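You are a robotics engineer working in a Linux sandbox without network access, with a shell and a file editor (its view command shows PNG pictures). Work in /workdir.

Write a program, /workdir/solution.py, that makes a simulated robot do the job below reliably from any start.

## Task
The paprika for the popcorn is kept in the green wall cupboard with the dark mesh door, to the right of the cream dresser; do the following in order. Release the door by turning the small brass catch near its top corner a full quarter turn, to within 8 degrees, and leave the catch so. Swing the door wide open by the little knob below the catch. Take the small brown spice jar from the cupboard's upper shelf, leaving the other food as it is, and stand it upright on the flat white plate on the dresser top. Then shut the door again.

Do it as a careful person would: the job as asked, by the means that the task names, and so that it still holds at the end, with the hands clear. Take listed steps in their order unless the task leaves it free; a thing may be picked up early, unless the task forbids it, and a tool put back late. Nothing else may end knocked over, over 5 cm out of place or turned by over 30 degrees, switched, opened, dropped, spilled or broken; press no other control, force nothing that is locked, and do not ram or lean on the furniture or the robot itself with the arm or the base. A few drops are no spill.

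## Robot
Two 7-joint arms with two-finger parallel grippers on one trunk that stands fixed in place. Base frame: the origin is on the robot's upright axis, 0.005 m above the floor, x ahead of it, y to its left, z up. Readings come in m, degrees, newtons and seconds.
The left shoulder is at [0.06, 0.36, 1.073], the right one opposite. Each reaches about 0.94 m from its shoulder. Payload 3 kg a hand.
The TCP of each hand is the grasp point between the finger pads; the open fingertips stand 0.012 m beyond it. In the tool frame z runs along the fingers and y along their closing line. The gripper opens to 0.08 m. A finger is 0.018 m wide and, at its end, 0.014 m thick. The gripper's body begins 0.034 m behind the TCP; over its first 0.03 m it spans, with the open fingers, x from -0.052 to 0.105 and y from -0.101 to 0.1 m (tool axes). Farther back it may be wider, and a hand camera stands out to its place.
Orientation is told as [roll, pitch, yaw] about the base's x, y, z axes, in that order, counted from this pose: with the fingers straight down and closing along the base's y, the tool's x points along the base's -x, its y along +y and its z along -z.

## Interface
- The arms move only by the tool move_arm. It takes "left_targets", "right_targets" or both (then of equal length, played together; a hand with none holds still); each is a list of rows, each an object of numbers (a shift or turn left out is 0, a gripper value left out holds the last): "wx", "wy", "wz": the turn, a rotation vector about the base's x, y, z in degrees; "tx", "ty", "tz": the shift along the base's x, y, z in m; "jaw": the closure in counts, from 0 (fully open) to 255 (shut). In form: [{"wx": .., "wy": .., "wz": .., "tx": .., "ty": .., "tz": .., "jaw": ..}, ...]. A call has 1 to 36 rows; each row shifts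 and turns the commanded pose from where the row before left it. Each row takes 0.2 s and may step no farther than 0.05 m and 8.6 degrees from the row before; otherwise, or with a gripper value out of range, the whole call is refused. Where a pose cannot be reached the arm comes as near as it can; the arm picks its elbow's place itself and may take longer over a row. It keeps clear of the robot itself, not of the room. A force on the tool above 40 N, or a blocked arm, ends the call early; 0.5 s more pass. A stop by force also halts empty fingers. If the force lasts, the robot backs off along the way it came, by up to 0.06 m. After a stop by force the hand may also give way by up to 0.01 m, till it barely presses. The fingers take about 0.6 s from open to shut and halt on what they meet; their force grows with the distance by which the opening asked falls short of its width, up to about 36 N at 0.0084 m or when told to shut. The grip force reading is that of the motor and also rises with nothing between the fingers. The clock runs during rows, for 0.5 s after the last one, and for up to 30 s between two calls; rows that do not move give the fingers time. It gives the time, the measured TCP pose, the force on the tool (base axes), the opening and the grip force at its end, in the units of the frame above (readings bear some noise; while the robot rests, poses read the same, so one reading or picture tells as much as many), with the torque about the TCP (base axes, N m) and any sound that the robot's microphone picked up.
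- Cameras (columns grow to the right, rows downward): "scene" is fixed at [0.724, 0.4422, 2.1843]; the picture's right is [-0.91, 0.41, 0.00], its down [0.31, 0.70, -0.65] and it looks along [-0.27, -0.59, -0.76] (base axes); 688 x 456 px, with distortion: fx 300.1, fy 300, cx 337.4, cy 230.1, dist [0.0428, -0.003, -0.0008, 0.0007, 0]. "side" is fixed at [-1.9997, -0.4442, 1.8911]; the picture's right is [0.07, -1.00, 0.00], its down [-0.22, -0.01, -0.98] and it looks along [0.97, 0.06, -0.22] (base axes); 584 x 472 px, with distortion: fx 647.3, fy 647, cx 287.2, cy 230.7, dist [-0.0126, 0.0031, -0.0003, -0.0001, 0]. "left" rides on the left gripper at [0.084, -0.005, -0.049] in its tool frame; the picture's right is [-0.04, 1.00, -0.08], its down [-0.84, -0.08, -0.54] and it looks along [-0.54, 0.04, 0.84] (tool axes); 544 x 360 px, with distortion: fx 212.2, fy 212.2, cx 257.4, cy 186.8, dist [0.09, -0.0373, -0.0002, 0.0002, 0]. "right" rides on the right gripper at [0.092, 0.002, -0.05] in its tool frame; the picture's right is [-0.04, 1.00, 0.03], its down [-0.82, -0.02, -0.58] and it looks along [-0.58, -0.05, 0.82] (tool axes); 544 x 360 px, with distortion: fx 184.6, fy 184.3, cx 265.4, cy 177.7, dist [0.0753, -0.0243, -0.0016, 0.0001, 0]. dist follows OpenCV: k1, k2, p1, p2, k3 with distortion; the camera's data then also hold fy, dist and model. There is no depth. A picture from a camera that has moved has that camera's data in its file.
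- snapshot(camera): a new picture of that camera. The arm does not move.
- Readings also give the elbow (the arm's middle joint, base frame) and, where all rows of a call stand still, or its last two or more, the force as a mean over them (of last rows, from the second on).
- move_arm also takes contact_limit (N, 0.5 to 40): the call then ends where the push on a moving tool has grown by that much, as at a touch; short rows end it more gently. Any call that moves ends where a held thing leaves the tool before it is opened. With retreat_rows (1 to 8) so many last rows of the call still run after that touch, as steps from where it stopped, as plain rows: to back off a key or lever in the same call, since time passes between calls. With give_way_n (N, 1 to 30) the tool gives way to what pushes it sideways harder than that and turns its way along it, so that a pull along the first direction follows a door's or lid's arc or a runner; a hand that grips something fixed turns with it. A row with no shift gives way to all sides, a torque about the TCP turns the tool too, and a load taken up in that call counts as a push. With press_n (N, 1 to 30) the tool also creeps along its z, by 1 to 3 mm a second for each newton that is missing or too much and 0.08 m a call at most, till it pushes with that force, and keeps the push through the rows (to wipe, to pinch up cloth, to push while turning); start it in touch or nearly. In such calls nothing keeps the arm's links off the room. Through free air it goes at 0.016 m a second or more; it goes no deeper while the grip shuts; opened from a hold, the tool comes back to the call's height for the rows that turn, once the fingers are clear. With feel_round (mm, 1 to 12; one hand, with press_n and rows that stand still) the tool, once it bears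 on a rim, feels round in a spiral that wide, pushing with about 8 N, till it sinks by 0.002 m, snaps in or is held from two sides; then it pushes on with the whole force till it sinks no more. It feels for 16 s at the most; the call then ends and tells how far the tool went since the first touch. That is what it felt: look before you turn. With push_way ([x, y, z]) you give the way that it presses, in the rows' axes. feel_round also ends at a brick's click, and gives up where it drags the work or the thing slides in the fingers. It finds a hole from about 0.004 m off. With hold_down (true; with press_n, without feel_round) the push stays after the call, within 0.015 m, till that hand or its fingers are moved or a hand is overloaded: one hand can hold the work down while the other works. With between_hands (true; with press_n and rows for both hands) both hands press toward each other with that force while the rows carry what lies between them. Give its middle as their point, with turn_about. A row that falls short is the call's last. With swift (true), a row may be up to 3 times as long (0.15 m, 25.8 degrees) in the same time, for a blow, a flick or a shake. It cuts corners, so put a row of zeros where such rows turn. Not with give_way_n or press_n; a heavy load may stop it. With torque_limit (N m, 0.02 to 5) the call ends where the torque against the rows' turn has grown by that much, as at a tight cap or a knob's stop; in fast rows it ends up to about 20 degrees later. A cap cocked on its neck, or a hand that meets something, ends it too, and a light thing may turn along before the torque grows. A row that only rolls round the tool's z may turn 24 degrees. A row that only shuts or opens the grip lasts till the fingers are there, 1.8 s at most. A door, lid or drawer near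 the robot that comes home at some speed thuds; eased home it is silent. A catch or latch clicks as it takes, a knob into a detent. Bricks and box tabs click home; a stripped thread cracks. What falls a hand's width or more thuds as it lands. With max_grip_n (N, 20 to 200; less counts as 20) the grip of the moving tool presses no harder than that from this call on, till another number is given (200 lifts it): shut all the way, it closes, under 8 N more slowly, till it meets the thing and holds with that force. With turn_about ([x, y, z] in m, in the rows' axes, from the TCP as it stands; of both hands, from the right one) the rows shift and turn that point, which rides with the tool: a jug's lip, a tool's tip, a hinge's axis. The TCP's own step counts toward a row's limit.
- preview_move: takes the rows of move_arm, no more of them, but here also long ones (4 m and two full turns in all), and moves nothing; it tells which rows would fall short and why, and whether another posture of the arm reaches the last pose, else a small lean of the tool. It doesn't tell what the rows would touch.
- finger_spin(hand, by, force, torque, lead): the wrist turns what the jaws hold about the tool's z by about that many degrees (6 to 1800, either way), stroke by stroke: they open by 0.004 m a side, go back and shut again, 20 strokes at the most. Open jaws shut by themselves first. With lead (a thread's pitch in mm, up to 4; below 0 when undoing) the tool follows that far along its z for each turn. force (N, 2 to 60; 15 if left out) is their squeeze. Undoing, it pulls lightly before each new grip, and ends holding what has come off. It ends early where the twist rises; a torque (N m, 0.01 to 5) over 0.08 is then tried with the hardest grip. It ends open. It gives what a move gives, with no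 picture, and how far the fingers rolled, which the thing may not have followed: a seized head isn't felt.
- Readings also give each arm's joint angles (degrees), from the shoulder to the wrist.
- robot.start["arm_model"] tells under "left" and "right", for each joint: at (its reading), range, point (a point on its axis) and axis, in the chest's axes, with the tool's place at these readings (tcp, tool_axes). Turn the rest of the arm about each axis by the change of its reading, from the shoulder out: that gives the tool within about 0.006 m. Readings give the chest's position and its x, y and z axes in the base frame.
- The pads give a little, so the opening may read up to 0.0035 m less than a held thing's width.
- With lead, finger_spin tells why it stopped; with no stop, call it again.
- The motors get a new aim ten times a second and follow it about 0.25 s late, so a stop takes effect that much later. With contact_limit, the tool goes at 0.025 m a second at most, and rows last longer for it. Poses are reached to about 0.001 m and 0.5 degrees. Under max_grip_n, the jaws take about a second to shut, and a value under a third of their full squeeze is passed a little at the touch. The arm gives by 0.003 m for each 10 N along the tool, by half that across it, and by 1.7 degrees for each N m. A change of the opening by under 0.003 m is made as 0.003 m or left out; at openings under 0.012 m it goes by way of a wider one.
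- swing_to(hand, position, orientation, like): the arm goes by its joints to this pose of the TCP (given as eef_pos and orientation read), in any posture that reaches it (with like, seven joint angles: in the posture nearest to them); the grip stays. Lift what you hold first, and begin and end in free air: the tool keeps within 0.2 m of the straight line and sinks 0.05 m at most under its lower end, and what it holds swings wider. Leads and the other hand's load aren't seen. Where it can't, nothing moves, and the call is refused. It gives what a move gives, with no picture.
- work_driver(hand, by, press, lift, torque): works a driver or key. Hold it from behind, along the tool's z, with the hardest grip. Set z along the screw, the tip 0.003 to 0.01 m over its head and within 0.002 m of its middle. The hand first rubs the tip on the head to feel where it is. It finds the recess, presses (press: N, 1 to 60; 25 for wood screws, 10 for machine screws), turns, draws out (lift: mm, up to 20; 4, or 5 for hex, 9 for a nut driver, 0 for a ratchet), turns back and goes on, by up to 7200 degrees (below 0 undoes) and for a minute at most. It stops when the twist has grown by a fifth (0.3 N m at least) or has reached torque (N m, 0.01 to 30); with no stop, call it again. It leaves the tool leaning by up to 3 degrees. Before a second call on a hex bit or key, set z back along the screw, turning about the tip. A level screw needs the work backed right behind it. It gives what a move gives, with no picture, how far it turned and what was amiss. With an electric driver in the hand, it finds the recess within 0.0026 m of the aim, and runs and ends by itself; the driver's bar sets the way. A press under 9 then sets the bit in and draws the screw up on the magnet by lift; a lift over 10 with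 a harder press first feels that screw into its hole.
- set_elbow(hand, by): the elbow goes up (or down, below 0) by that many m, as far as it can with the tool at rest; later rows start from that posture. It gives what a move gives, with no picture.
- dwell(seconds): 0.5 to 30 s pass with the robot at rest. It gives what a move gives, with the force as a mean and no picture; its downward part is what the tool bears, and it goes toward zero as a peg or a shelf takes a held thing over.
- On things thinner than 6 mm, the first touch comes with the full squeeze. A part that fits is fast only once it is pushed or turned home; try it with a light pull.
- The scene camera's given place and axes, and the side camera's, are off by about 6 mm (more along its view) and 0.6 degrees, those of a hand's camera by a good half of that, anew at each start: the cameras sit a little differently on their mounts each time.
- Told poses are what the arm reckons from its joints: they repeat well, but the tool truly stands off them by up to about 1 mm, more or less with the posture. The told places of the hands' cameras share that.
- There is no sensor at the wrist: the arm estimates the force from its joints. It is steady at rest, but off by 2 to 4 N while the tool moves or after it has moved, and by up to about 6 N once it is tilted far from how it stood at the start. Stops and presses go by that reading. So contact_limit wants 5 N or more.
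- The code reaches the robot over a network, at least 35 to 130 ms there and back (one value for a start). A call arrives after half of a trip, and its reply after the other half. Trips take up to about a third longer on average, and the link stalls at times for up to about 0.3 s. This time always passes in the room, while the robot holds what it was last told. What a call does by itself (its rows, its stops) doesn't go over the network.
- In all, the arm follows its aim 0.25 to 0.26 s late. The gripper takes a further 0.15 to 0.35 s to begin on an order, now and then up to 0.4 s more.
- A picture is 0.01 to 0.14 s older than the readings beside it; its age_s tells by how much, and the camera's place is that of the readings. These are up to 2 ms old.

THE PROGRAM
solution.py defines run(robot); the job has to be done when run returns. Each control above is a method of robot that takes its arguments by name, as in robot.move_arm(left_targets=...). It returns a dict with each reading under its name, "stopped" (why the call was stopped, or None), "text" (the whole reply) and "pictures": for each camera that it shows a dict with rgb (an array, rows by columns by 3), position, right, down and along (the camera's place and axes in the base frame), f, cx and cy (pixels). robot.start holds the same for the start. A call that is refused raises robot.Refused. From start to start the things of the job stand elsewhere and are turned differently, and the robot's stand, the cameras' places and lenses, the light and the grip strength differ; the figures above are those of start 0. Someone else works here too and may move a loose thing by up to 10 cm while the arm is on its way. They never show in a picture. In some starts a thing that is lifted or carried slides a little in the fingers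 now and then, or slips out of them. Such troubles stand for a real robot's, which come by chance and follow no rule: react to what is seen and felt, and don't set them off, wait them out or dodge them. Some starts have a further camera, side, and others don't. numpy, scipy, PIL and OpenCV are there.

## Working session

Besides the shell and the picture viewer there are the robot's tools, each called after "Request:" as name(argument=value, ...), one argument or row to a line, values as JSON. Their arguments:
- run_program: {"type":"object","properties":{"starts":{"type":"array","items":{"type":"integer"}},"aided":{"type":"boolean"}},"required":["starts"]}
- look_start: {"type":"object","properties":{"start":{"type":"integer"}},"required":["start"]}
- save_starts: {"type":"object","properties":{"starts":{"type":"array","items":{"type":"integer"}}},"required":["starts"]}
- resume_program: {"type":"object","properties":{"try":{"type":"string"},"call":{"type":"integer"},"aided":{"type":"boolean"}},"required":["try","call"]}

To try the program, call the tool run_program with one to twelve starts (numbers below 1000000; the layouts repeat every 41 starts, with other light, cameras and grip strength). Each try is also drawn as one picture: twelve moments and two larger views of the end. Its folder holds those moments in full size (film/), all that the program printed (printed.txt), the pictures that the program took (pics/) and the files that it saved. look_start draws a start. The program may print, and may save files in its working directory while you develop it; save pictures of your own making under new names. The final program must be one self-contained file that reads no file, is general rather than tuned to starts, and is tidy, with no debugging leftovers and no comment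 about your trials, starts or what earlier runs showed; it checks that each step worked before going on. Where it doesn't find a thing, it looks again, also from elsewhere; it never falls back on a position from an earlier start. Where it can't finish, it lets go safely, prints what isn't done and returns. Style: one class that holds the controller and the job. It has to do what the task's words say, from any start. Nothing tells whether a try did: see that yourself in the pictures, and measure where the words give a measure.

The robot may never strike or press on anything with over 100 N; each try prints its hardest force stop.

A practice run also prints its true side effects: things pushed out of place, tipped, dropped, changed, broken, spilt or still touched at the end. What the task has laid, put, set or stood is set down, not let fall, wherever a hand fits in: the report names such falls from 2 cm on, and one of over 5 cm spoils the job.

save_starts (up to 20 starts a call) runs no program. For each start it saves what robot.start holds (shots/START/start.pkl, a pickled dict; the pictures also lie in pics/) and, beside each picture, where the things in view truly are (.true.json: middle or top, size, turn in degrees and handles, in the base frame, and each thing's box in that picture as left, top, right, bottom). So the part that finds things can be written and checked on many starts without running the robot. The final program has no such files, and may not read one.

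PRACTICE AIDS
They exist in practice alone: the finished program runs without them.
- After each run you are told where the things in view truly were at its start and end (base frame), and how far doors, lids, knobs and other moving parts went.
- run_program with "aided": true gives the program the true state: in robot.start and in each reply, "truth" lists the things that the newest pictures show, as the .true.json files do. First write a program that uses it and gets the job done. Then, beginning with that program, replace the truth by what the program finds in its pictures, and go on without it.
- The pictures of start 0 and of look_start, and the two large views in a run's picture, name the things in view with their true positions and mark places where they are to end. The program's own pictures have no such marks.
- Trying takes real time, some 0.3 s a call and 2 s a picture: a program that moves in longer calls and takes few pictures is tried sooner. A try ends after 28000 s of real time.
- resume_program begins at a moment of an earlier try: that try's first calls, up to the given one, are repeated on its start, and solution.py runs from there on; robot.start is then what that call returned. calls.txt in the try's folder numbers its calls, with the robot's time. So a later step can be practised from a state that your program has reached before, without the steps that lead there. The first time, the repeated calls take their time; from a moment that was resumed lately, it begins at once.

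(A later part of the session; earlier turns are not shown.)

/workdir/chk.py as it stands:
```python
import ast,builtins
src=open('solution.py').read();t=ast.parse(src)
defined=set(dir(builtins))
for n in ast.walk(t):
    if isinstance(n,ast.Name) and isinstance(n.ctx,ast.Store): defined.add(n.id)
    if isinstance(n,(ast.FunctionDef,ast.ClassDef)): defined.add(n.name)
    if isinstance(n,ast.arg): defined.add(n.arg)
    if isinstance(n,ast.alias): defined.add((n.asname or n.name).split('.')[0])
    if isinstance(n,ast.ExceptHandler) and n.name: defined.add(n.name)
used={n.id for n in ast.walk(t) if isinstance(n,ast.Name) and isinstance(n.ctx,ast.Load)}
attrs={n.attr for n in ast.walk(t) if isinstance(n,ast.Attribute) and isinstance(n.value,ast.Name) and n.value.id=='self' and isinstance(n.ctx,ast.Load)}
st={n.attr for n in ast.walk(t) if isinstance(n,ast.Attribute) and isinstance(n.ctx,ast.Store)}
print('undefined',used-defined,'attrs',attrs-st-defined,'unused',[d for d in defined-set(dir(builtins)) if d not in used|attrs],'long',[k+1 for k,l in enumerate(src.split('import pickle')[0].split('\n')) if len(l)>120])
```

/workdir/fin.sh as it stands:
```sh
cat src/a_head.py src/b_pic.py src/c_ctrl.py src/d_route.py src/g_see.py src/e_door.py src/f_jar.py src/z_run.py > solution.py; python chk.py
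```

Request:
run_program(
  starts=[13,54],
  aided=true,
)

```text
start 13: the program ran to its end; ended at 444 s after 179 calls; force stops 0; side effects: none; picture: runs/078_start13/film.png
truly, at the start (base frame, m): meat safe catch middle [0.765, -0.735, 1.507], turned to -0.0 degrees (shut 0.0, open 90.0); meat safe door middle [0.573, -0.777, 1.426], turned to 0.0 degrees (shut 0.0, open 105.0); spice jar middle [0.451, -0.957, 1.476], turned -19.0 degrees; enamel plate middle [0.693, 0.14, 0.877], turned 6.0 degrees; grater crank middle [0.672, 0.52, 0.954], turned to 0.0 degrees (shut 0.0, open 360.0); sandwich press lid middle [0.049, -0.819, 0.95], turned to -0.0 degrees (shut 0.0, open 100.0); lard pot middle [0.92, 0.593, 1.444], turned -84.0 degrees; lard pot lid middle [0.92, 0.593, 1.46], turned -84.0 degrees; left shutter middle [0.066, -0.917, 1.657], turned to 146.9 degrees (shut 0.0, open 170.0)
truly, at the end (base frame, m): meat safe catch middle [0.781, -0.734, 1.522], turned to 90.0 degrees (shut 0.0, open 90.0); meat safe door middle [0.573, -0.777, 1.426], turned to -0.0 degrees (shut 0.0, open 105.0); spice jar middle [0.454, -0.976, 1.476], turned -45.0 degrees; enamel plate middle [0.693, 0.14, 0.877], turned 6.0 degrees; dry salami middle [0.705, -0.848, 1.456], turned 166.0 degrees; grater crank middle [0.672, 0.52, 0.954], turned to 0.0 degrees (shut 0.0, open 360.0); dry salami middle [0.682, -0.938, 1.456], turned -174.0 degrees; napkin ring drawer middle [1.033, -0.442, 1.323], slid to 0.0 (shut 0.0, open 0.122); tea ball drawer middle [1.046, -0.554, 1.323], slid to 0.0 (shut 0.0, open 0.122); ham sandwich middle [0.7, -0.88, 1.24]; lard pot middle [0.92, 0.593, 1.444], turned -84.0 degrees; egg cup drawer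 middle [1.021, -0.33, 1.323], slid to 0.0 (shut 0.0, open 0.122); lard pot lid middle [0.92, 0.593, 1.46], turned -84.0 degrees
truly, parts that move: meat safe catch turns from 0 (shut) to 90 (open) degrees: -0 at the start, -0 to 90 on the way, 90 at the end; meat safe door turns from 0 (shut) to 105 (open) degrees: 0 at the start, 0 to 105 on the way, -0 at the end; grater crank turns from 0 (shut) to 360 (open) degrees: 0 at the start, 0 to 0 on the way, 0 at the end; sandwich press lid turns from 0 (shut) to 100 (open) degrees: -0 at the start, -0 to -0 on the way, -0 at the end; left shutter turns from 0 (shut) to 170 (open) degrees: 146.9 at the start, 146.9 to 146.9 on the way, 146.9 at the end; tea ball drawer slides from 0 (shut) to 122 (open) mm: 0 at the start, 0 to 0 on the way, 0 at the end; napkin ring drawer slides from 0 (shut) to 122 (open) mm: 0 at the start, 0 to 0 on the way, 0 at the end; mould drawer slides from 0 (shut) to 122 (open) mm: 0 at the start, 0 to 0 on the way, 0 at the end

start 54: the program ran to its end; ended at 419 s after 163 calls; force stops 0; side effects: none; picture: runs/078_start54/film.png
truly, at the start (base frame, m): meat safe catch middle [0.765, -0.735, 1.507], turned to -0.0 degrees (shut 0.0, open 90.0); meat safe door middle [0.573, -0.777, 1.426], turned to 0.0 degrees (shut 0.0, open 105.0); spice jar middle [0.451, -0.957, 1.476], turned -19.0 degrees; enamel plate middle [0.693, 0.14, 0.877], turned 6.0 degrees; grater crank middle [0.672, 0.52, 0.954], turned to 0.0 degrees (shut 0.0, open 360.0); sandwich press lid middle [0.049, -0.819, 0.95], turned to -0.0 degrees (shut 0.0, open 100.0); lard pot lid middle [0.92, 0.593, 1.46], turned -84.0 degrees; left shutter middle [0.066, -0.917, 1.657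], turned to 146.9 degrees (shut 0.0, open 170.0)
truly, at the end (base frame, m): meat safe catch middle [0.781, -0.734, 1.522], turned to 90.0 degrees (shut 0.0, open 90.0); meat safe door middle [0.573, -0.777, 1.426], turned to -0.0 degrees (shut 0.0, open 105.0); spice jar middle [0.454, -0.975, 1.476], turned -30.0 degrees; enamel plate middle [0.693, 0.14, 0.877], turned 6.0 degrees; dry salami middle [0.705, -0.848, 1.456], turned 166.0 degrees; grater crank middle [0.672, 0.52, 0.954], turned to 0.0 degrees (shut 0.0, open 360.0); dry salami middle [0.682, -0.938, 1.456], turned -174.0 degrees; ham sandwich middle [0.7, -0.88, 1.24]; napkin ring drawer middle [1.033, -0.442, 1.323], slid to 0.0 (shut 0.0, open 0.122); tea ball drawer middle [1.046, -0.554, 1.323], slid to 0.0 (shut 0.0, open 0.122); lard pot lid middle [0.92, 0.593, 1.46], turned -84.0 degrees
truly, parts that move: meat safe catch turns from 0 (shut) to 90 (open) degrees: -0 at the start, -0 to 90 on the way, 90 at the end; meat safe door turns from 0 (shut) to 105 (open) degrees: 0 at the start, 0 to 105 on the way, -0 at the end; grater crank turns from 0 (shut) to 360 (open) degrees: 0 at the start, 0 to 0 on the way, 0 at the end; sandwich press lid turns from 0 (shut) to 100 (open) degrees: -0 at the start, -0 to -0 on the way, -0 at the end; left shutter turns from 0 (shut) to 170 (open) degrees: 146.9 at the start, 146.9 to 146.9 on the way, 146.9 at the end; tea ball drawer slides from 0 (shut) to 122 (open) mm: 0 at the start, 0 to 0 on the way, 0 at the end; napkin ring drawer slides from 0 (shut) to 122 (open) mm: 0 at the start, 0 to 0 on the way, 0 at the end; mould drawer slides from 0 (shut) to 122 (open) mm: 0 at the start, 0 to 0 on the way, 0 at the end
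```

```bash
cd /workdir && for s in 13 54; do echo $s; grep "plan_way_in\|spot_jar\|Not done\|JAR\|draw\|^At" runs/078_start$s/printed.txt | cut -c1-130; done
```

```text
13
spot_jar [ 0.0532 -0.175   0.0218]
plan_way_in False
JAR reach_jar [ 0.0548 -0.1743  0.2687] [-0.0468  0.1271  0.2568] 0 0.08 [ 0.9934 -0.0961  0.0631]
JAR set_gap [ 0.0548 -0.1743  0.2687] [-0.047   0.1264  0.2571] 0 0.08 [ 0.9934 -0.096   0.0633]
spot_jar [ 0.0524 -0.1761  0.0219]
plan_way_in False
JAR reach_jar [ 0.0548 -0.1743  0.2687] [-0.0475  0.1274  0.2562] 0 0.08 [ 0.9936 -0.0896  0.0692]
JAR set_gap [ 0.0548 -0.1743  0.2687] [-0.048   0.1255  0.2568] 0 0.08 [ 0.9936 -0.0902  0.0684]
spot_jar [ 0.0517 -0.176   0.022 ]
plan_way_in False
JAR reach_jar [ 0.0548 -0.1743  0.2687] [-0.0487  0.1286  0.2563] 0 0.08 [ 0.9938 -0.0875  0.0691]
JAR set_gap [ 0.0548 -0.1743  0.2687] [-0.0488  0.1276  0.2567] 0 0.08 [ 0.9938 -0.0882  0.0682]
spot_jar [ 0.0516 -0.1763  0.0221]
plan_way_in False
JAR reach_jar [ 0.0548 -0.1743  0.2687] [-0.0487  0.125   0.2564] 0 0.08 [ 0.9938 -0.0871  0.0695]
JAR set_gap [ 0.0548 -0.1743  0.2687] [-0.0492  0.1238  0.2568] 0 0.08 [ 0.9938 -0.0877  0.0688]
spot_jar [ 0.0515 -0.1756  0.0221]
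plan_way_in False
JAR reach_jar [ 0.0548 -0.1743  0.2687] [-0.0474  0.1285  0.2559] 0 0.08 [ 0.9932 -0.0935  0.0697]
JAR set_gap [ 0.0548 -0.1743  0.2687] [-0.0481  0.1267  0.2568] 0 0.08 [ 0.9932 -0.0938  0.0694]
spot_jar [ 0.0531 -0.1743  0.0221]
plan_way_in 0.0018 [ 0.9237 -0.3831  0.0039] [  24.   74. -129.   76.   13.   62. -110.]
plan_way_in 0.0025 [ 0.9232 -0.3842  0.0053] [  24.   74. -129.   76.   13.   62. -110.]
plan_way_in 0.0031 [ 0.923  -0.3848  0.0039] [  24.   74. -129.   76.   14.   62. -110.]
plan_way_in 0.0032 [ 0.923  -0.3848  0.0038] [  24.   74. -129.   76.   14.   62. -110.]
At 313 s: the right forearm leant on something, up to 6 N
JAR reach_jar [ 0.0548 -0.1743  0.2687] [-0.0146  0.014   0.0204] 0 0.08 [ 0.9239 -0.3826  0.008 ]
draw room [0.0043 0.0043 0.0043 0.0043 0.0043 0.0043 0.0043] -46.196841127131776 9.913825610588766
At 315 s: the right forearm leant on something, up to 9 N
JAR set_gap [ 0.0556 -0.1936  0.2687] [-0.0187  0.0034  0.0359] 0 0.0 [ 0.9232 -0.3842  0.0074]
At 317 s: the right forearm leant on something, up to 7 N
JAR set_gap [ 0.0556 -0.1936  0.2687] [-0.0193  0.0034  0.0355] 0 0.08 [ 0.9239 -0.3826  0.0073]
JAR draw_jar [ 0.0556 -0.1936  0.2687] [-0.0193  0.0034  0.0355] 0 0.08 [ 0.9239 -0.3826  0.0073]
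Not done: stand the jar on the plate (the jar didn't stay in the fingers).
JAR set_gap [ 0.0556 -0.1936  0.2687] [-0.0955 -0.0108  0.2576] 0 0.08 [ 0.9026 -0.4273  0.0525]
54
spot_jar [ 0.0526 -0.1759  0.022 ]
plan_way_in False
JAR reach_jar [ 0.0562 -0.1743  0.2693] [-0.0656  0.1021  0.2483] 0 0.08 [0.9942 0.0247 0.1051]
JAR set_gap [ 0.0562 -0.1743  0.2693] [-0.0664  0.0998  0.249 ] 0 0.08 [0.9942 0.0239 0.1053]
spot_jar [ 0.0533 -0.1767  0.0218]
plan_way_in False
JAR reach_jar [ 0.0562 -0.1743  0.2693] [-0.0658  0.1012  0.2495] 0 0.08 [0.9938 0.0262 0.1083]
JAR set_gap [ 0.0562 -0.1743  0.2693] [-0.0662  0.0996  0.2497] 0 0.08 [0.9938 0.0255 0.1085]
spot_jar [ 0.0535 -0.1745  0.0221]
plan_way_in 0.0019 [ 0.924  -0.3823  0.0035] [  24.   74. -129.   77.   12.   62. -110.]
plan_way_in 0.0029 [ 0.9233 -0.384   0.0026] [  24.   74. -129.   77.   13.   62. -110.]
plan_way_in 0.0033 [ 0.9232 -0.3843  0.0039] [  25.   74. -129.   77.   13.   61. -110.]
plan_way_in 0.0031 [ 0.9235 -0.3835  0.0035] [  25.   74. -129.   77.   13.   61. -110.]
JAR reach_jar [ 0.0562 -0.1743  0.2693] [-0.0139  0.0138  0.0193] 0 0.08 [ 0.9252 -0.3794  0.006 ]
draw room [0.0058 0.0058 0.0058 0.0058 0.0058 0.0058 0.0058] -44.58514920859465 8.929359742270393
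JAR set_gap [ 0.0572 -0.1925  0.2693] [-0.018   0.0045  0.0336] 0 0.0 [ 0.9252 -0.3794  0.0053]
JAR set_gap [ 0.0572 -0.1925  0.2693] [-0.0181  0.0043  0.0335] 0 0.08 [ 0.9252 -0.3794  0.0053]
JAR draw_jar [ 0.0572 -0.1925  0.2693] [-0.0181  0.0043  0.0335] 0 0.08 [ 0.9252 -0.3794  0.0053]
JAR set_gap [ 0.0572 -0.1925  0.2693] [-0.0945 -0.0084  0.2559] 0 0.08 [ 0.9041 -0.4235  0.0573]
spot_jar [ 0.0546 -0.1935  0.0219]
plan_way_in False
JAR reach_jar [ 0.0572 -0.1925  0.2693] [-0.0673  0.0983  0.2662] 0 0.08 [0.9943 0.0305 0.1018]
JAR set_gap [ 0.0572 -0.1925  0.2693] [-0.0673  0.0977  0.2669] 0 0.08 [0.9943 0.0298 0.102 ]
spot_jar [ 0.0546 -0.193   0.0219]
plan_way_in False
JAR reach_jar [ 0.0572 -0.1925  0.2693] [-0.0677  0.0983  0.2668] 0 0.08 [0.9942 0.0307 0.1036]
JAR set_gap [ 0.0572 -0.1925  0.2693] [-0.0673  0.0974  0.2669] 0 0.08 [0.9943 0.0296 0.102 ]
spot_jar [ 0.055  -0.1933  0.0221]
plan_way_in False
JAR reach_jar [ 0.0572 -0.1925  0.2693] [-0.0688  0.0984  0.2668] 0 0.08 [0.9938 0.032  0.1068]
Not done: stand the jar on the plate (the jar didn't stay in the fingers).
JAR set_gap [ 0.0572 -0.1925  0.2693] [-0.0692  0.0975  0.2671] 0 0.08 [0.9938 0.0311 0.107 ]
```

```bash
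cd /workdir; cp src_v6/*.py src/; sh fin.sh; cmp solution.py final_v6.py && echo SAME; wc solution.py; ls runs | tail -30
```

```text
undefined set() attrs set() unused ['_', 'run', '__init__'] long []
SAME
 1517  9946 80633 solution.py
073_start36
073_start39
073_start80
074_start13
074_start25
074_start80
075_start39
075_start80
076_start102
076_start81
076_start82
076_start83
076_start84
076_start85
076_start86
076_start91
076_start93
076_start95
076_start96
076_start98
077_start103
077_start104
077_start105
077_start106
077_start107
077_start108
077_start109
077_start110
078_start13
078_start54
```

```bash
cd /workdir; for r in 076_start98 076_start102 077_start103 077_start104 077_start105 077_start106 077_start107 077_start108 077_start109 077_start110; do echo "== $r"; ls runs/$r | tr '\n' ' '; echo; ls runs/$r/pics | grep png | tail -8 | tr '\n' ' '; echo; tail -3 runs/$r/printed.txt; done; cat mont.py
```

```text
== 076_start98
calls.txt film film.png pics printed.txt solution.py 
121_left.png 122_scene.png 124_left.png 125_scene.png 128_right.png 158_right.png 171_right.png 178_right.png 
== 076_start102
calls.txt film film.png pics printed.txt solution.py 
126_left.png 127_scene.png 129_left.png 130_scene.png 133_right.png 170_right.png 183_right.png 192_right.png 
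== 077_start103
calls.txt film film.png pics printed.txt solution.py 
150_left.png 151_scene.png 153_left.png 154_scene.png 157_right.png 190_right.png 203_right.png 210_right.png 
== 077_start104
calls.txt film film.png pics printed.txt solution.py 
167_left.png 168_scene.png 170_left.png 171_scene.png 174_right.png 216_right.png 229_right.png 237_right.png 
== 077_start105
calls.txt film film.png pics printed.txt solution.py 
160_left.png 161_scene.png 164_left.png 165_scene.png 168_right.png 195_right.png 209_right.png 213_right.png 
== 077_start106
calls.txt film film.png pics printed.txt solution.py 
162_left.png 163_scene.png 165_left.png 166_scene.png 169_right.png 200_right.png 213_right.png 219_right.png 
== 077_start107
calls.txt film film.png pics printed.txt solution.py 
140_left.png 141_scene.png 143_left.png 144_scene.png 147_right.png 191_right.png 204_right.png 210_right.png 
== 077_start108
calls.txt film film.png pics printed.txt solution.py 
104_left.png 105_scene.png 107_left.png 108_scene.png 111_right.png 122_right.png 136_right.png 145_right.png 
== 077_start109
calls.txt film film.png pics printed.txt solution.py 
166_left.png 167_scene.png 169_left.png 170_scene.png 173_right.png 189_right.png 202_right.png 209_right.png 
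== 077_start110
calls.txt film film.png pics printed.txt solution.py 
119_right.png 122_right.png 124_right.png 128_right.png 130_right.png 150_right.png 164_right.png 169_right.png 
Not done: stand the jar on the plate (the arm can't reach the jar without touching the cupboard).
import sys,cv2,numpy as np,glob,pickle
def mont(ims,cols,out,w=None,labels=None):
    w=w or ims[0].shape[1];h=int(w*ims[0].shape[0]/ims[0].shape[1])
    ims=[cv2.resize(np.ascontiguousarray(i),(w,h),interpolation=cv2.INTER_CUBIC if w>i.shape[1] else cv2.INTER_AREA) for i in ims]
    if labels:
        for i,l in zip(ims,labels): cv2.putText(i,str(l),(3,14),0,.5,(0,255,255),1)
    while len(ims)%cols: ims.append(ims[0]*0)
    cv2.imwrite(out,np.vstack([np.hstack(ims[k:k+cols]) for k in range(0,len(ims),cols)]))
if __name__=='__main__':
    fs=sys.argv[3:]
    mont([cv2.imread(f) for f in fs],int(sys.argv[1]),'v/a.png',int(sys.argv[2]),[f.split('/')[1][:16]+' '+f.split('/')[-1][:-4] for f in fs])
```

```bash
cd /workdir; sed -n 1,520p solution.py
```

```text
"""Fetch the spice jar from the mesh-door wall cupboard and stand it on the plate.

The right arm does the job and its hand camera finds the things. The open door stands
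just in front of the shoulder, so every move is checked on a model of the whole arm.

Cupboard frame: origin at the foot of the door's hinge, x along the shut door, y out
into the room, z up. Lengths are in m, joint angles in rad, other angles in degrees.
"""
import cv2
import numpy as np
from scipy import ndimage, optimize, special
from scipy.spatial.transform import Rotation

# The arm: (offset, length, twist sign) per joint, and how readings map to these angles.
SHOULDER = np.array([0.06, -0.36, 1.073])
LINKS = [(0, 0, 0), (0, 0, -1), (0, .316, 1), (.0825, 0, 1), (-.0825, .384, -1), (0, 0, 1), (.088, 0, 1)]
JOINT_SIGN = np.array([1, 1, 1, -1, 1, -1, 1.0])
JOINT_ZERO = np.radians([0, 0, 0, 0, 0, 180, 180])
JOINT_REACH = np.array([.6, .6, .45, .45, .22, .24, .12])    # m of sweep for each rad
TOOL_LENGTH = 0.207
ELBOW_STEP, ELBOW_SLACK = 0.09, 0.005                        # set_elbow's steps, and how near it has to come
LEAST_LIFT = 0.025                                           # m of rise for each rad, for set_elbow to be sure
MOUNT_PLAY = np.array([.004, .004, .005, .006, .006, .006])  # how far the hand's camera may sit off
MISHAPS = "leant on", "was blocked", "passed its limit", "left the tool", "thud", "crash"
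FINGERS_DOWN = np.diag([-1.0, 1.0, -1.0])
UP = np.array([0, 0, 1.0])
RED, YELLOW = np.array([1, -1, 0.0]), np.array([1, 0, -1.0])  # hues, as mixes of the colours' logarithms

# The arm's bulk as capsules: (frame, one end, other end, radius). Frame 7 is the tool's.
BULK = [
    (0, (0, 0, 0), (0, -.078, 0), .057), (0, (0, -.02, -.07), (0, 0, -.16), .07),
    (1, (0, 0, 0), (0, -.2, 0), .063), (1, (0, 0, .08), (0, -.15, .012), .057),
    (2, (0, 0, -.11), (0, 0, -.07), .058), (2, (.02, .003, -.055), (.0825, .01, 0), .056),
    (2, (.02, .016, -.075), (.0825, .062, 0), .056),
    (3, (0, 0, .01), (-.0625, .055, .003), .056), (3, (0, 0, .062), (-.0625, .078, .016), .056),
    (3, (-.0825, .07, 0), (-.0825, .11, 0), .056),
    (4, (0, 0, -.245), (0, 0, -.215), .056), (4, (0, .025, -.2), (0, .045, -.18), .048),
    (4, (.012, .07, -.15), (.016, .098, -.03), .029), (4, (-.012, .07, -.15), (-.016, .098, -.03), .029),
    (4, (0, .055, 0), (0, .083, 0), .051),
    (5, (0, 0, -.025), (0, 0, .01), .049), (5, (.03, 0, .01), (.06, 0, .008), .048),
    (5, (.045, .022, 0), (.045, .022, 0), .045), (5, (.088, .044, 0), (.088, -.07, 0), .045),
    (7, (0, -.04, -.125), (0, -.072, -.123), .026),
    (7, (-.009, -.089, -.046), (-.009, .089, -.046), .013), (7, (.009, -.089, -.046), (.009, .089, -.046), .013),
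    (7, (0, -.04, -.08), (0, .04, -.08), .028),
    (7, (0, -.092, -.06), (0, -.093, -.094), .012), (7, (0, .092, -.06), (0, .093, -.094), .012),
    (7, (0, -.062, -.076), (0, -.082, -.08), .024), (7, (0, .062, -.076), (0, .08, -.08), .024),
    (7, (-.041, -.011, -.055), (-.041, .011, -.055), .013), (7, (-.041, -.011, -.071), (-.041, .011, -.071), .013),
    (7, (.04, 0, -.09), (.065, 0, -.078), .01), (7, (.09, -.008, -.065), (.09, .008, -.065), .019),
]
# One shut finger as balls (x, y, z, radius) in the tool frame.
FINGER = np.array([[-.003, .008, .005, .009], [.003, .008, .005, .009], [0, .009, -.006, .01],
                   [0, .012, -.018, .012], [0, .015, -.03, .014]])

# The robot's own stand, mast, head and left arm, as boxes in the base frame.
ROBOT_BOXES = np.array([
    [[-.26, -.52, .00], [.18, .52, .75]], [[-.25, -.08, .70], [-.10, .08, 1.6]],
    [[-.23, -.14, 1.47], [-.05, .07, 1.62]], [[-.02, .23, .70], [.20, .49, 1.52]],
    [[.20, .23, 1.29], [.63, .49, 1.60]]])

# Until the cupboard is found, the arm keeps out of this space ahead and to the right.
UNSEEN_BOXES = np.array([[[-1, -2, 0], [2, -.66, 3]], [[.72, -2, 0], [2, 2, 3]], [[.35, -2, 0], [2, 2, 1.12]]])

# The cupboard and its fittings, in the cupboard frame.
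DOOR_WIDTH, DOOR_HEIGHT, DOOR_THICK = 0.392, 0.44, 0.018
DOOR_WIDE = 105
KNOB = np.array([0.372, 0.021, 0.12])
KNOB_BACK = 0.05
CATCH = np.array([0.407, 0.021, 0.30])
CATCH_DONE = 83
SHELF_TOP = 0.228
DOOR_BOX = np.array([[[0, -DOOR_THICK, 0], [DOOR_WIDTH, 0, DOOR_HEIGHT]]])
KNOB_BOX = np.array([[[.36, 0, .108], [.384, .027, .132]]])
CATCH_BOX = np.array([[[.395, -.02, .29], [.42, .032, .346]]])
CASE_BOXES = np.array([
    [[-.002, -.052, 0], [.025, -.02, .44]], [[-.002, -.32, 0], [.011, -.02, .44]],
    [[.39, -.052, 0], [.42, -.02, .44]], [[.404, -.32, 0], [.42, -.02, .44]],
    [[0, -.32, .423], [.42, -.02, .442]], [[0, -.32, .213], [.42, -.02, SHELF_TOP]],
    [[0, -.32, -.002], [.42, -.02, .12]], [[-2, -.6, -1.3], [1, -.29, 2]]])
# Edges as (start, end, way into the green): the shut door's outline, its mesh's, and the post beside it.
DOOR_EDGES = np.array([
    [[-.0007, -.001, .02], [-.0007, -.001, .42], [1, 0, 0]], [[.02, -.001, .001], [.37, -.001, .001], [0, 0, 1]],
    [[.02, -.001, .4395], [.37, -.001, .4395], [0, 0, -1]], [[.392, -.001, .02], [.392, -.001, .42], [-1, 0, 0]]])
MESH_EDGES = np.array([
    [[.037, 0, .05], [.037, 0, .39], [-1, 0, 0]], [[.355, 0, .05], [.355, 0, .39], [1, 0, 0]],
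    [[.05, 0, .037], [.342, 0, .037], [0, 0, -1]], [[.05, 0, .403], [.342, 0, .403], [0, 0, 1]]])
POST_EDGE = np.array([[.4193, -.021, .02], [.4193, -.021, .42], [-1, 0, 0]])
# The sides and the end of the catch's bar, on its front face, from the middle of the catch.
CATCH_EDGES = np.array([
    [[-.022, -.01, .0078], [-.043, -.01, .0078], [0, 0, -1]],
    [[-.022, -.01, -.0078], [-.043, -.01, -.0078], [0, 0, 1]],
    [[-.0462, -.01, -.006], [-.0462, -.01, .006], [1, 0, 0]]])
CATCH_THICK = 0.008
SHELF_CELL = 0.005
SHELF_GRID = np.mgrid[0:83, 0:59].transpose(1, 2, 0) * [SHELF_CELL, -SHELF_CELL]
FOOD_RADIUS = 0.023
JAR_RADII, JAR_HEIGHT = np.array([0.018, 0.024]), 3.7       # the height is in radii
PLATE_RANGE = [0.28, 0.66, -0.323, 0.108], [0.68, 1.05, -0.317, 0.119]    # the rim's middle and radius
PLATE_DEPTH = 0.016
JAR_MATCH, PLATE_MATCH = 0.5, 0.55
JAR_SCATTER = 0.005                                          # sightings this near each other are averaged
# Kinds of grasp, the best first: how far the hand may be askew (a sine), aside of the jar's axis,
# short of it and up the jar (a share of its height), and how much room round the arm is enough.
GRASPS = [(0.02, 2e-4, 0.005, 0.66, 0.012), (0.1, 0.005, 0.005, 0.66, 0.009), (0.3, 0.005, 0.005, 0.66, 0.005),
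          (0.3, 0.012, 0.006, 0.75, 0.004), (0.5, 0.013, 0.005, 0.75, 0.003), (0.5, 0.016, 0.007, 0.8, 0.003)]
LEAST_ROOM = 0.001                                           # with less in the model, the real arm may touch
PAD_SKEW = 0.1                                               # the pads soon square up a jar that is more askew
SHELF_RANGE = [0.02, -0.28], [0.4, -0.025]

# Places for the hand's camera, as (eye, target): the first ones in the base frame, the rest in the cupboard's.
DRAWN_IN = np.array([0.25, -0.53, 1.3])
WALL_VIEWS = np.array([[[.46, -.34, 1.44], [.46, -.8, 1.36]], [[.36, -.26, 1.5], [.38, -.8, 1.36]],
                       [[.56, -.26, 1.4], [.56, -.8, 1.34]], [[.46, -.42, 1.44], [.46, -.8, 1.38]]])
DOOR_VIEW = np.array([[.12, .28, .38], [.24, 0, .18]])
ROLLED_VIEW = np.array([[.22, .27, .26], [.28, 0, .22]])
SWING_VIEWS = np.array([[[.2, .55, .25], [.25, .1, .15]], [[-.2, .45, .55], [.05, .3, .2]],
                        [[.05, .65, .3], [.1, .2, .15]]])
SHELF_VIEWS = np.array([[[.3, .15, .39], [.22, -.15, .22]], [[.16, .14, .39], [.16, -.15, .22]],
                        [[.24, .08, .39], [.18, -.17, .22]], [[.13, .09, .37], [.2, -.17, .22]],
                        [[.27, .2, .37], [.2, -.15, .22]]])
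CATCH_VIEW = np.array([[.36, .19, .33], [.39, 0, .25]])

# Space that the arm keeps out of, in the cupboard frame: wall shelves, the dresser and
# what stands on it, the worktop, the window shutter and the sideboard.
ROOM_BOXES = np.array([
    [[.575, .06, .07], [.9, 2, .30]], [[.565, .06, .43], [.9, 2, .75]], [[.77, -.4, -1.3], [.9, 2, 2]],
    [[.28, .13, -1.3], [.9, 1.05, -.338]], [[.15, 1.04, -1.3], [.9, 2, -.29]],
    [[.38, .19, -.4], [.64, .45, -.125]], [[.32, .45, -.4], [.52, .655, -.26]],
    [[.545, .45, -.4], [.76, .88, -.06]], [[-.55, -.3, .04], [-.04, .03, .9]],
    [[-1.5, -.3, -1.3], [-.02, .2, -.2]], [[-1.5, -.3, -.3], [-.55, .15, .06]]])


def unit(v):
    v = np.asarray(v, float)
    return v / np.linalg.norm(v, axis=-1, keepdims=True)


def turn(axis, degrees):
    """Rotation matrix about 'x', 'y' or 'z'; a stack of them for an array of angles."""
    vector = np.asarray(degrees, float)[..., None] * np.eye(3)["xyz".index(axis)]
    return Rotation.from_rotvec(vector, degrees=True).as_matrix()


def axes_of(z, x):
    """Orthonormal axes with this z, and x as near to the given one as can be."""
    y, z = np.broadcast_arrays(unit(np.cross(z, x)), unit(z))
    return np.stack([np.cross(y, z), y, z], -1)


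def turn_between(start, end):
    return Rotation.from_matrix(end @ np.swapaxes(start, -1, -2)).as_rotvec()


def box_distance(points, boxes):
    """Signed distance from each point to the nearest of some axis-aligned boxes."""
    x, y, z = (np.ascontiguousarray(points[..., k]) for k in range(3))
    nearest = np.full(x.shape, np.inf)
    for middle, half in zip(boxes.mean(1), (boxes[:, 1] - boxes[:, 0]) / 2):
        a, b, c = (np.abs(v - m) - h for v, m, h in zip((x, y, z), middle, half))
        outside = np.sqrt(np.maximum(a, 0) ** 2 + np.maximum(b, 0) ** 2 + np.maximum(c, 0) ** 2)
        nearest = np.minimum(nearest, outside + np.minimum(np.maximum(np.maximum(a, b), c), 0))
    return nearest


def arm_frames(q):
    """Origins (n, 8, 3) and axes (n, 8, 3, 3) of the seven joints and the tool."""
    q = np.atleast_2d(q) * JOINT_SIGN + JOINT_ZERO
    origins, axes = np.empty((len(q), 8, 3)), np.empty((len(q), 8, 3, 3))
    point, (x, y, z) = SHOULDER, np.eye(3)
    for k, (offset, length, twist) in enumerate(LINKS):
        if twist:
            y, z = twist * z, -twist * y
        point = point + offset * x + length * z
        cos, sin = np.cos(q[:, k:k + 1]), np.sin(q[:, k:k + 1])
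        x, y = cos * x + sin * y, cos * y - sin * x
        origins[:, k], axes[:, k, :, 0], axes[:, k, :, 1], axes[:, k, :, 2] = point, x, y, z
    origins[:, 7], axes[:, 7] = point + TOOL_LENGTH * z, axes[:, 6]
    return origins, axes


def tool_poses(q):
    origins, axes = arm_frames(q)
    return origins[:, 7], axes[:, 7]


def jacobian(origins, axes):
    joints = axes[:, :7, :, 2] * JOINT_SIGN[:, None]
    return np.concatenate([np.cross(joints, origins[:, 7:] - origins[:, :7]), joints], 2).transpose(0, 2, 1)


def self_motion(q):
    """For each posture: the joint motion that leaves the tool at rest, how fast it lifts
    the elbow, and how far the arm is from a singularity."""
    origins, axes = arm_frames(q)
    _, gains, directions = np.linalg.svd(jacobian(origins, axes))
    lift = np.cross(axes[:, :3, :, 2], origins[:, 3:4] - origins[:, :3])[..., 2]
    return directions[:, -1], (lift * directions[:, -1, :3]).sum(1), gains[:, -1]


def sweep(change):
    """About how far the arm's parts move for a change of the joints."""
    return np.linalg.norm(change * JOINT_REACH, axis=-1)


def chain_of_balls(start, end, radius):
    """Rows of (x, y, z, radius) that fill a capsule."""
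    count = int(np.ceil(np.linalg.norm(np.subtract(end, start)) / np.sqrt(0.02 * radius))) + 1
    return np.c_[np.linspace(start, end, count), np.full(count, radius)]


def cylinder_distance(points, jar):
    """Signed distance from points to a jar (x, y, radius, height) that stands on the shelf."""
    aside = np.linalg.norm(points[..., :2] - jar[:2], axis=-1) - jar[2]
    above = points[..., 2] - SHELF_TOP - jar[3]
    return np.hypot(np.maximum(aside, 0), np.maximum(above, 0)) + np.minimum(np.maximum(aside, above), 0)


def least(terms, count, bound):
    """Minimise the first column of terms(rows of unknowns) from zero on, keeping the others positive."""
    def slopes(x):
        key = x.tobytes()
        if key not in known:
            values = terms(np.vstack([x, x + 1e-5 * np.eye(count)]))
            known[key] = values[0], (values[1:] - values[0]).T / 1e-5
        return known[key]

    known = {}
    rule = {"type": "ineq", "fun": lambda x: slopes(x)[0][1:], "jac": lambda x: slopes(x)[1][1:]}
    optimize.minimize(lambda x: 10 * slopes(x)[0][0], np.zeros(count), jac=lambda x: 10 * slopes(x)[1][0],
                      method="SLSQP", bounds=[(-bound, bound)] * count, constraints=rule,
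                      options={"maxiter": 60, "ftol": 2e-5})
    best = min(known, key=lambda key: known[key][0][0] - 5 * min(0, known[key][0][1:].min()))
    return np.frombuffer(best), known[best][0][0] if known[best][0][1:].min() > -1e-3 else np.inf


def crowding(distances, enough):
    """A smooth cost for the least of each row of distances: flat where that is enough, steep where it is tight."""
    tight = special.logsumexp(-distances / 0.002, axis=1)
    return 0.002 * (np.logaddexp(tight, -enough / 0.002) + 4 * np.logaddexp(tight, -3))


# A view is a picture's dict with its colours as floats and its camera's axes as a matrix.

def project(view, points):
    """Pixels of base-frame points, and whether each lies in the picture."""
    local = (points - view["position"]) @ view["axes"]
    x, y = np.moveaxis(local[..., :2] / np.maximum(local[..., 2:], 1e-4), -1, 0)
    k1, k2, p1, p2, k3 = view["dist"]
    r = x * x + y * y
    bulge = 1 + r * (k1 + r * (k2 + r * k3))
    u = view["cx"] + view["f"] * (x * bulge + 2 * p1 * x * y + p2 * (r + 2 * x * x))
    v = view["cy"] + view["fy"] * (y * bulge + 2 * p2 * x * y + p1 * (r + 2 * y * y))
    rows, columns = view["rgb"].shape[:2]
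    unfolded = (r < 12) & (1 + r * (3 * k1 + 5 * k2 * r) > 0.3)
    return np.stack([u, v], -1), unfolded & (u > 2) & (v > 2) & (u < columns - 3) & (v < rows - 3)


def past_hand(view, points):
    """Whether the camera sees each point past its own hand's fingers and palm."""
    clear = np.ones(points.shape[:-1], bool)
    if "hand" not in view:
        return clear
    position, rotation, gap = view["hand"]
    eye, local = (view["position"] - position) @ rotation, (points - position) @ rotation
    for face in (0.012, -0.012):
        share = (eye[0] - face) / np.maximum(eye[0] - local[..., 0], 1e-6)
        _, y, z = np.moveaxis(eye + share[..., None] * (local - eye), -1, 0)
        out = np.abs(y) - gap / 2
        finger = (z < 0.016) & (out > -0.003) & (out < 0.028 - 0.6 * z)
        clear &= (share > 1) | ~(finger | (z < -0.022))
    return clear


def sample(image, pixels):
    """An image's values between its pixels."""
    u, v = (np.clip(pixels[..., k], 0, image.shape[1 - k] - 1.001) for k in (0, 1))
    column, row = u.astype(int), v.astype(int)
    u, v = (u - column)[..., None], (v - row)[..., None]
    return ((image[row, column] * (1 - u) + image[row, column + 1] * u) * (1 - v)
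            + (image[row + 1, column] * (1 - u) + image[row + 1, column + 1] * u) * v)


def colours(view, points):
    """Logarithms of red, green and blue at points, and whether the camera sees each."""
    pixels, seen = project(view, points)
    return sample(view["log"], pixels), seen & past_hand(view, points)


def steps(view, outline, width):
    """The change of colour from outside an outline to inside, so many pixels each way; 0 where unseen.

    An outline is its points, its direction at each, and roughly the way out.
    """
    points, tangents, outward = outline
    rays = points - view["position"]
    across = unit(np.cross(tangents, rays)) * np.linalg.norm(rays, axis=-1, keepdims=True) * width / view["f"]
    across *= np.sign((across * outward).sum(-1, keepdims=True))
    (inner, outer), seen = colours(view, np.array([points - across, points + across]))
    return (inner - outer) * seen.all(0)[..., None]


def soft(values, scale=0.25):
    return values / np.hypot(values, scale)


def straight_edges(edges, origin, axes):
    """The outline of a part's straight edges, for each of many turns of the part."""
    start, end, inward = np.moveaxis(edges[:, :, None], 1, 0)
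    local = np.broadcast_arrays(start + np.linspace(0, 1, 20)[:, None] * (end - start), end - start, -inward)
    points, tangents, outward = np.einsum("nij,okj->onki", axes, np.reshape(local, (3, -1, 3)))
    return origin + points, tangents, outward


def circle(centre, first, second, angles):
    """The outline of circles, given by two radii at right angles, at these angles in rad."""
    cos, sin = np.cos(angles)[..., None], np.sin(angles)[..., None]
    outward = cos * first[..., None, :] + sin * second[..., None, :]
    tangents = cos * second[..., None, :] - sin * first[..., None, :]
    return np.array(np.broadcast_arrays(centre[..., None, :] + outward, tangents, outward))


def jar_outlines(view, foot, axis, radius):
    """For jars with these feet, axes and radii: the outlines of the body, the lid's lower edge and its top."""
    axis, radius = np.broadcast_to(axis, foot.shape), np.reshape(radius, (-1, 1))
    aside = np.cross(axis, view["position"] - foot)
    limb = np.arccos(np.minimum(radius / np.linalg.norm(aside, axis=1, keepdims=True), 0.9))
    aside, up = unit(aside) * radius, axis * radius * JAR_HEIGHT
    front = np.cross(aside, axis)
    flanks = np.concatenate([circle(foot + level * up, 0.96 * front, 0.96 * aside, limb * [-1, 1])
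                             for level in np.linspace(0.1, 0.68, 6)], 2)
    flanks[1] = axis[:, None]
    bottom = circle(foot + 0.02 * up, 0.93 * front, 0.93 * aside, limb * np.linspace(-0.8, 0.8, 7))
    collar = circle(foot + 0.8 * up, 0.89 * front, 0.89 * aside, limb * np.linspace(-0.7, 0.7, 7))
    collar[2] *= -1
    lid = circle(foot + up, 0.885 * front, 0.885 * aside, np.linspace(-3, 3, 20))
    return np.concatenate([flanks, bottom], 2), collar, lid


def jar_match(view, foot, radius):
    """How well upright jars on these feet match a view: a red body under a grey lid."""
    body, collar, lid = (steps(view, outline, 1.5) for outline in jar_outlines(view, foot, UP, radius))
    redder = soft(np.hstack([body, collar]) @ RED)
    return (redder.mean(1) + soft(np.linalg.norm(np.hstack([body, collar, lid]), axis=2), 0.6).mean(1)) / 2


def jar_redness(view, foot, radius):
    """How much redder than their surroundings upright jars on these feet would be in a view."""
    aside = unit(np.cross(UP, view["position"] - foot)) * np.reshape(radius, (-1, 1))
    levels = [foot + np.multiply.outer(level * JAR_HEIGHT * radius, UP) for level in (0.08, 0.3, 0.5, 0.62, 0.72)]
    on = np.hstack([circle(level, np.cross(aside, UP), aside, np.linspace(-0.7, 0.7, 4))[0] for level in levels])
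    off = np.stack([level + side * aside for level in levels for side in (-1.5, 1.5)], 1)
    (inner, seen), (outer, _) = colours(view, on), colours(view, off)
    return ((inner @ RED - 0.7 * (outer @ RED).mean(1, keepdims=True)) * seen).mean(1)


def find_edge(view, line, inward, reach):
    """Where the green paint ends, across a line of points, looking so many pixels each way.

    A wide search goes by hue alone, which shadows don't change. Gives the pixels found, the
    line's normals there, each point's weight and whether it is in view.
    """
    pixels, seen = project(view, line)
    along = unit(np.gradient(pixels, axis=0) + 1e-9)
    normals = along[:, ::-1] * [1, -1]
    normals *= np.sign(((project(view, line + 0.002 * inward)[0] - pixels) * normals).sum(1))[:, None]
    offsets = np.arange(-reach, reach + 0.01, 0.1)
    across = pixels[:, None] + offsets[:, None] * normals[:, None]
    image, mix = (view["log"], -50 * RED) if reach > 3 else (view["rgb"], [-0.5, 1, 0])
    profile = np.mean([sample(image, across + k * along[:, None]) for k in range(-3, 4)], 0) @ mix
    slope = ndimage.gaussian_filter1d(profile, 8, axis=1, order=1, mode="nearest")
    best = slope.argmax(1)
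    seen &= past_hand(view, line)
    weight = (seen & (best > 4) & (best < len(offsets) - 5)) * np.clip(slope.max(1) / 0.3, 0, 1)
    return pixels + offsets[best, None] * normals, normals, weight, seen


class PaprikaJob:
    """The controller of the right arm, its perception and the steps of the job."""

    def __init__(self, robot):
        self.robot = robot
        self.rng = np.random.default_rng(0)
        self.low, self.high = np.radians(robot.start["arm_model"]["right"]["range"]).T
        self.reading = robot.start
        self.aim = self.pose()
        chains = [chain_of_balls(*capsule) for _, *capsule in BULK]
        self.balls = np.vstack(chains)
        self.ball_frame = np.repeat([capsule[0] for capsule in BULK], [len(c) for c in chains])
        near, far = np.meshgrid(self.ball_frame, self.ball_frame, indexing="ij")
        may_meet = (near <= 1) & (far >= 5) | (near <= 4) & (far == 7)
        self.ball_pairs = np.where(may_meet, self.balls[:, 3] + self.balls[:, 3:], -np.inf)
        self.hinge = self.axes = None      # the cupboard frame, once found
        self.door_views = []               # the views of the shut door that it is fitted to
        self.door = 0.0                    # the door's opening angle
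        self.food = None                   # for each cell of the shelf, how far the other food is
        self.jar = None                    # (x, y, radius, height) while the jar stands on the shelf
        self.jar_size = None               # (radius, height) of the jar, once gripped
        self.room = ROOM_BOXES             # the space to keep out of, with the jar once that is set down
        self.grasp = None                  # the posture in which the hand took the jar
        self.dead_ends = np.zeros((0, 3))  # the shoulder's angles in grasps that no way led to
        self.held = None                   # (foot, axis) of the held jar, tool frame
        self.load = np.zeros((0, 4))       # balls round the held jar, tool frame
        picture, (position, rotation) = robot.start["pictures"]["right"], self.pose()
        self.camera = ((picture["position"] - position) @ rotation,
                       rotation.T @ np.column_stack([picture["right"], picture["down"], picture["along"]]))
        self.mount = np.zeros(6)           # the camera's shift and turn from where it is told to be
        self.scene_error = np.zeros(3)     # how far off the scene camera sees the plate

    # ---------------------------------------------------------------- readings and moves

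    def pose(self, hand="right"):
        rotation = Rotation.from_euler("xyz", self.reading[hand + "_orientation"], degrees=True)
        return np.array(self.reading[hand + "_eef_pos"]), rotation.as_matrix() @ FINGERS_DOWN

    def joints(self):
        return np.radians(self.reading["right_joint angles"])

    def gap(self):
        return self.reading["right_finger_gap"]

    def note(self, reading):
        """Keep a reply's readings, and pass on any mishap that it tells of."""
        self.reading = reading
        for line in reading["text"].splitlines():
            if any(words in line for words in MISHAPS):
                print(f"At {reading['time_s']:.0f} s: {line}")

    def play(self, poses, step=0.03, degrees=6.0, **options):
        """Move the tool straight from pose to pose. Tells whether it got to the last one."""
        rows = []
        for position, rotation in poses:
            shift, twist = position - self.aim[0], np.degrees(turn_between(self.aim[1], rotation))
            count = int(max(np.linalg.norm(shift) / step, np.linalg.norm(twist) / degrees)) + 1
            values = (np.r_[shift, twist] / count).tolist()
            rows += [dict(zip(("tx", "ty", "tz", "wx", "wy", "wz"), values))] * count
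            self.aim = position, rotation
        for first in range(0, len(rows), 36):
            self.note(self.robot.move_arm(right_targets=rows[first:first + 36], **options))
            if self.reading["stopped"]:
                break
        position, rotation = self.pose()
        arrived = (not self.reading["stopped"] and np.linalg.norm(position - self.aim[0]) < 0.012
                   and np.linalg.norm(turn_between(rotation, self.aim[1])) < 0.1)
        if not arrived:
            self.aim = position, rotation
        return arrived

    def shift(self, by, step=0.02, **options):
        return self.play([(self.aim[0] + by, self.aim[1])], step, **options)

    def set_gap(self, gap):
        jaw = int(round(255 * (1 - np.clip(gap / 0.08, 0, 1))))
        self.note(self.robot.move_arm(right_targets=[{"jaw": jaw}, {"tx": 0}, {"tx": 0}]))

    def set_elbow_like(self, q, needed):
        """Swing the elbow towards its place in this posture, as far as it has the room. Tells whether it went freely.

        The height asked for is that of a whole step, or the elbow might reach it the long way round.
        """
        swing, pose = [self.joints()], tool_poses(self.joints())
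        for _ in range(20):
            (idle,), (lift,), _ = self_motion(swing[-1])
            rest = idle @ (q - swing[-1])
            (stepped,), _ = self.solve(swing[-1] + idle * np.sign(rest) * ELBOW_STEP, *pose, 3)
            if abs(rest) < 0.52 * ELBOW_STEP or abs(lift) < LEAST_LIFT or self.clearance(stepped)[0] < needed:
                break
            swing.append(stepped)
        if len(swing) == 1:
            return True
        rises = np.diff(arm_frames(swing)[0][:, 3, 2])
        by = rises.sum() + np.sign(rises[-1]) * max(0, ELBOW_SLACK - abs(rises[-1]) / 2)
        self.note(self.robot.set_elbow(hand="right", by=float(by)))
        self.aim = self.pose()
        return not self.reading["stopped"]

    # ---------------------------------------------------------------- the arm's model

    def to_base(self, points):
        return self.hinge + np.asarray(points) @ self.axes.T

    def to_cupboard(self, points):
        return (points - self.hinge) @ self.axes

    def solve(self, q, position, rotation, rounds):
        """Least-motion inverse kinematics, as the arm itself follows rows. Gives (q, reached)."""
        q = np.atleast_2d(q)
        for left in range(rounds, -1, -1):
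            origins, axes = arm_frames(q)
            error = np.c_[position - origins[:, 7], turn_between(axes[:, 7], rotation)]
            if left:
                slope = jacobian(origins, axes)
                across = slope.transpose(0, 2, 1)
                change = (across @ np.linalg.solve(slope @ across + 1e-4 * np.eye(6), error[..., None]))[..., 0]
                change /= np.maximum(1, np.abs(change).max(1, keepdims=True) / 0.4)
                q = np.clip(q + change, self.low, self.high)
        return q, np.linalg.norm(error, axis=1) < 1e-3

    def postures(self, positions, rotations, seeds):
        """Many postures for each of some tool poses. Gives them and each one's pose number."""
        positions = np.broadcast_to(positions, (len(rotations), 3))
        which = np.repeat(np.arange(len(positions)), seeds)
        q = self.rng.uniform(self.low, self.high, (len(which), 7))
        q[::seeds] = self.joints()
        q, reached = self.solve(q, positions[which], rotations[which], 25)
        return q[reached], which[reached]

    def bulk(self, q, working=False):
        """Centres (postures, balls, 3) and radii of the balls that fill the arm, its fingers and their load."""
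        origins, axes = arm_frames(q)
        finger = FINGER + [0, self.gap() / 2, 0, 0]
        carried = np.zeros((0, 4)) if working else np.vstack([finger, finger * [1, -1, 1, 1], self.load])
        balls = np.vstack([self.balls, carried])
        frame = np.r_[self.ball_frame, np.full(len(carried), 7)]
        return origins[:, frame] + np.einsum("nsij,sj->nsi", axes[:, frame], balls[:, :3]), balls[:, 3]

    def from_case(self, points, radii):
        """How far the arm's balls are from the cupboard and its contents.

        In there the hand is placed more exactly than the links, and stops at a touch, so it needs less room.
        """
        nearest = box_distance(points, CASE_BOXES) - radii
```

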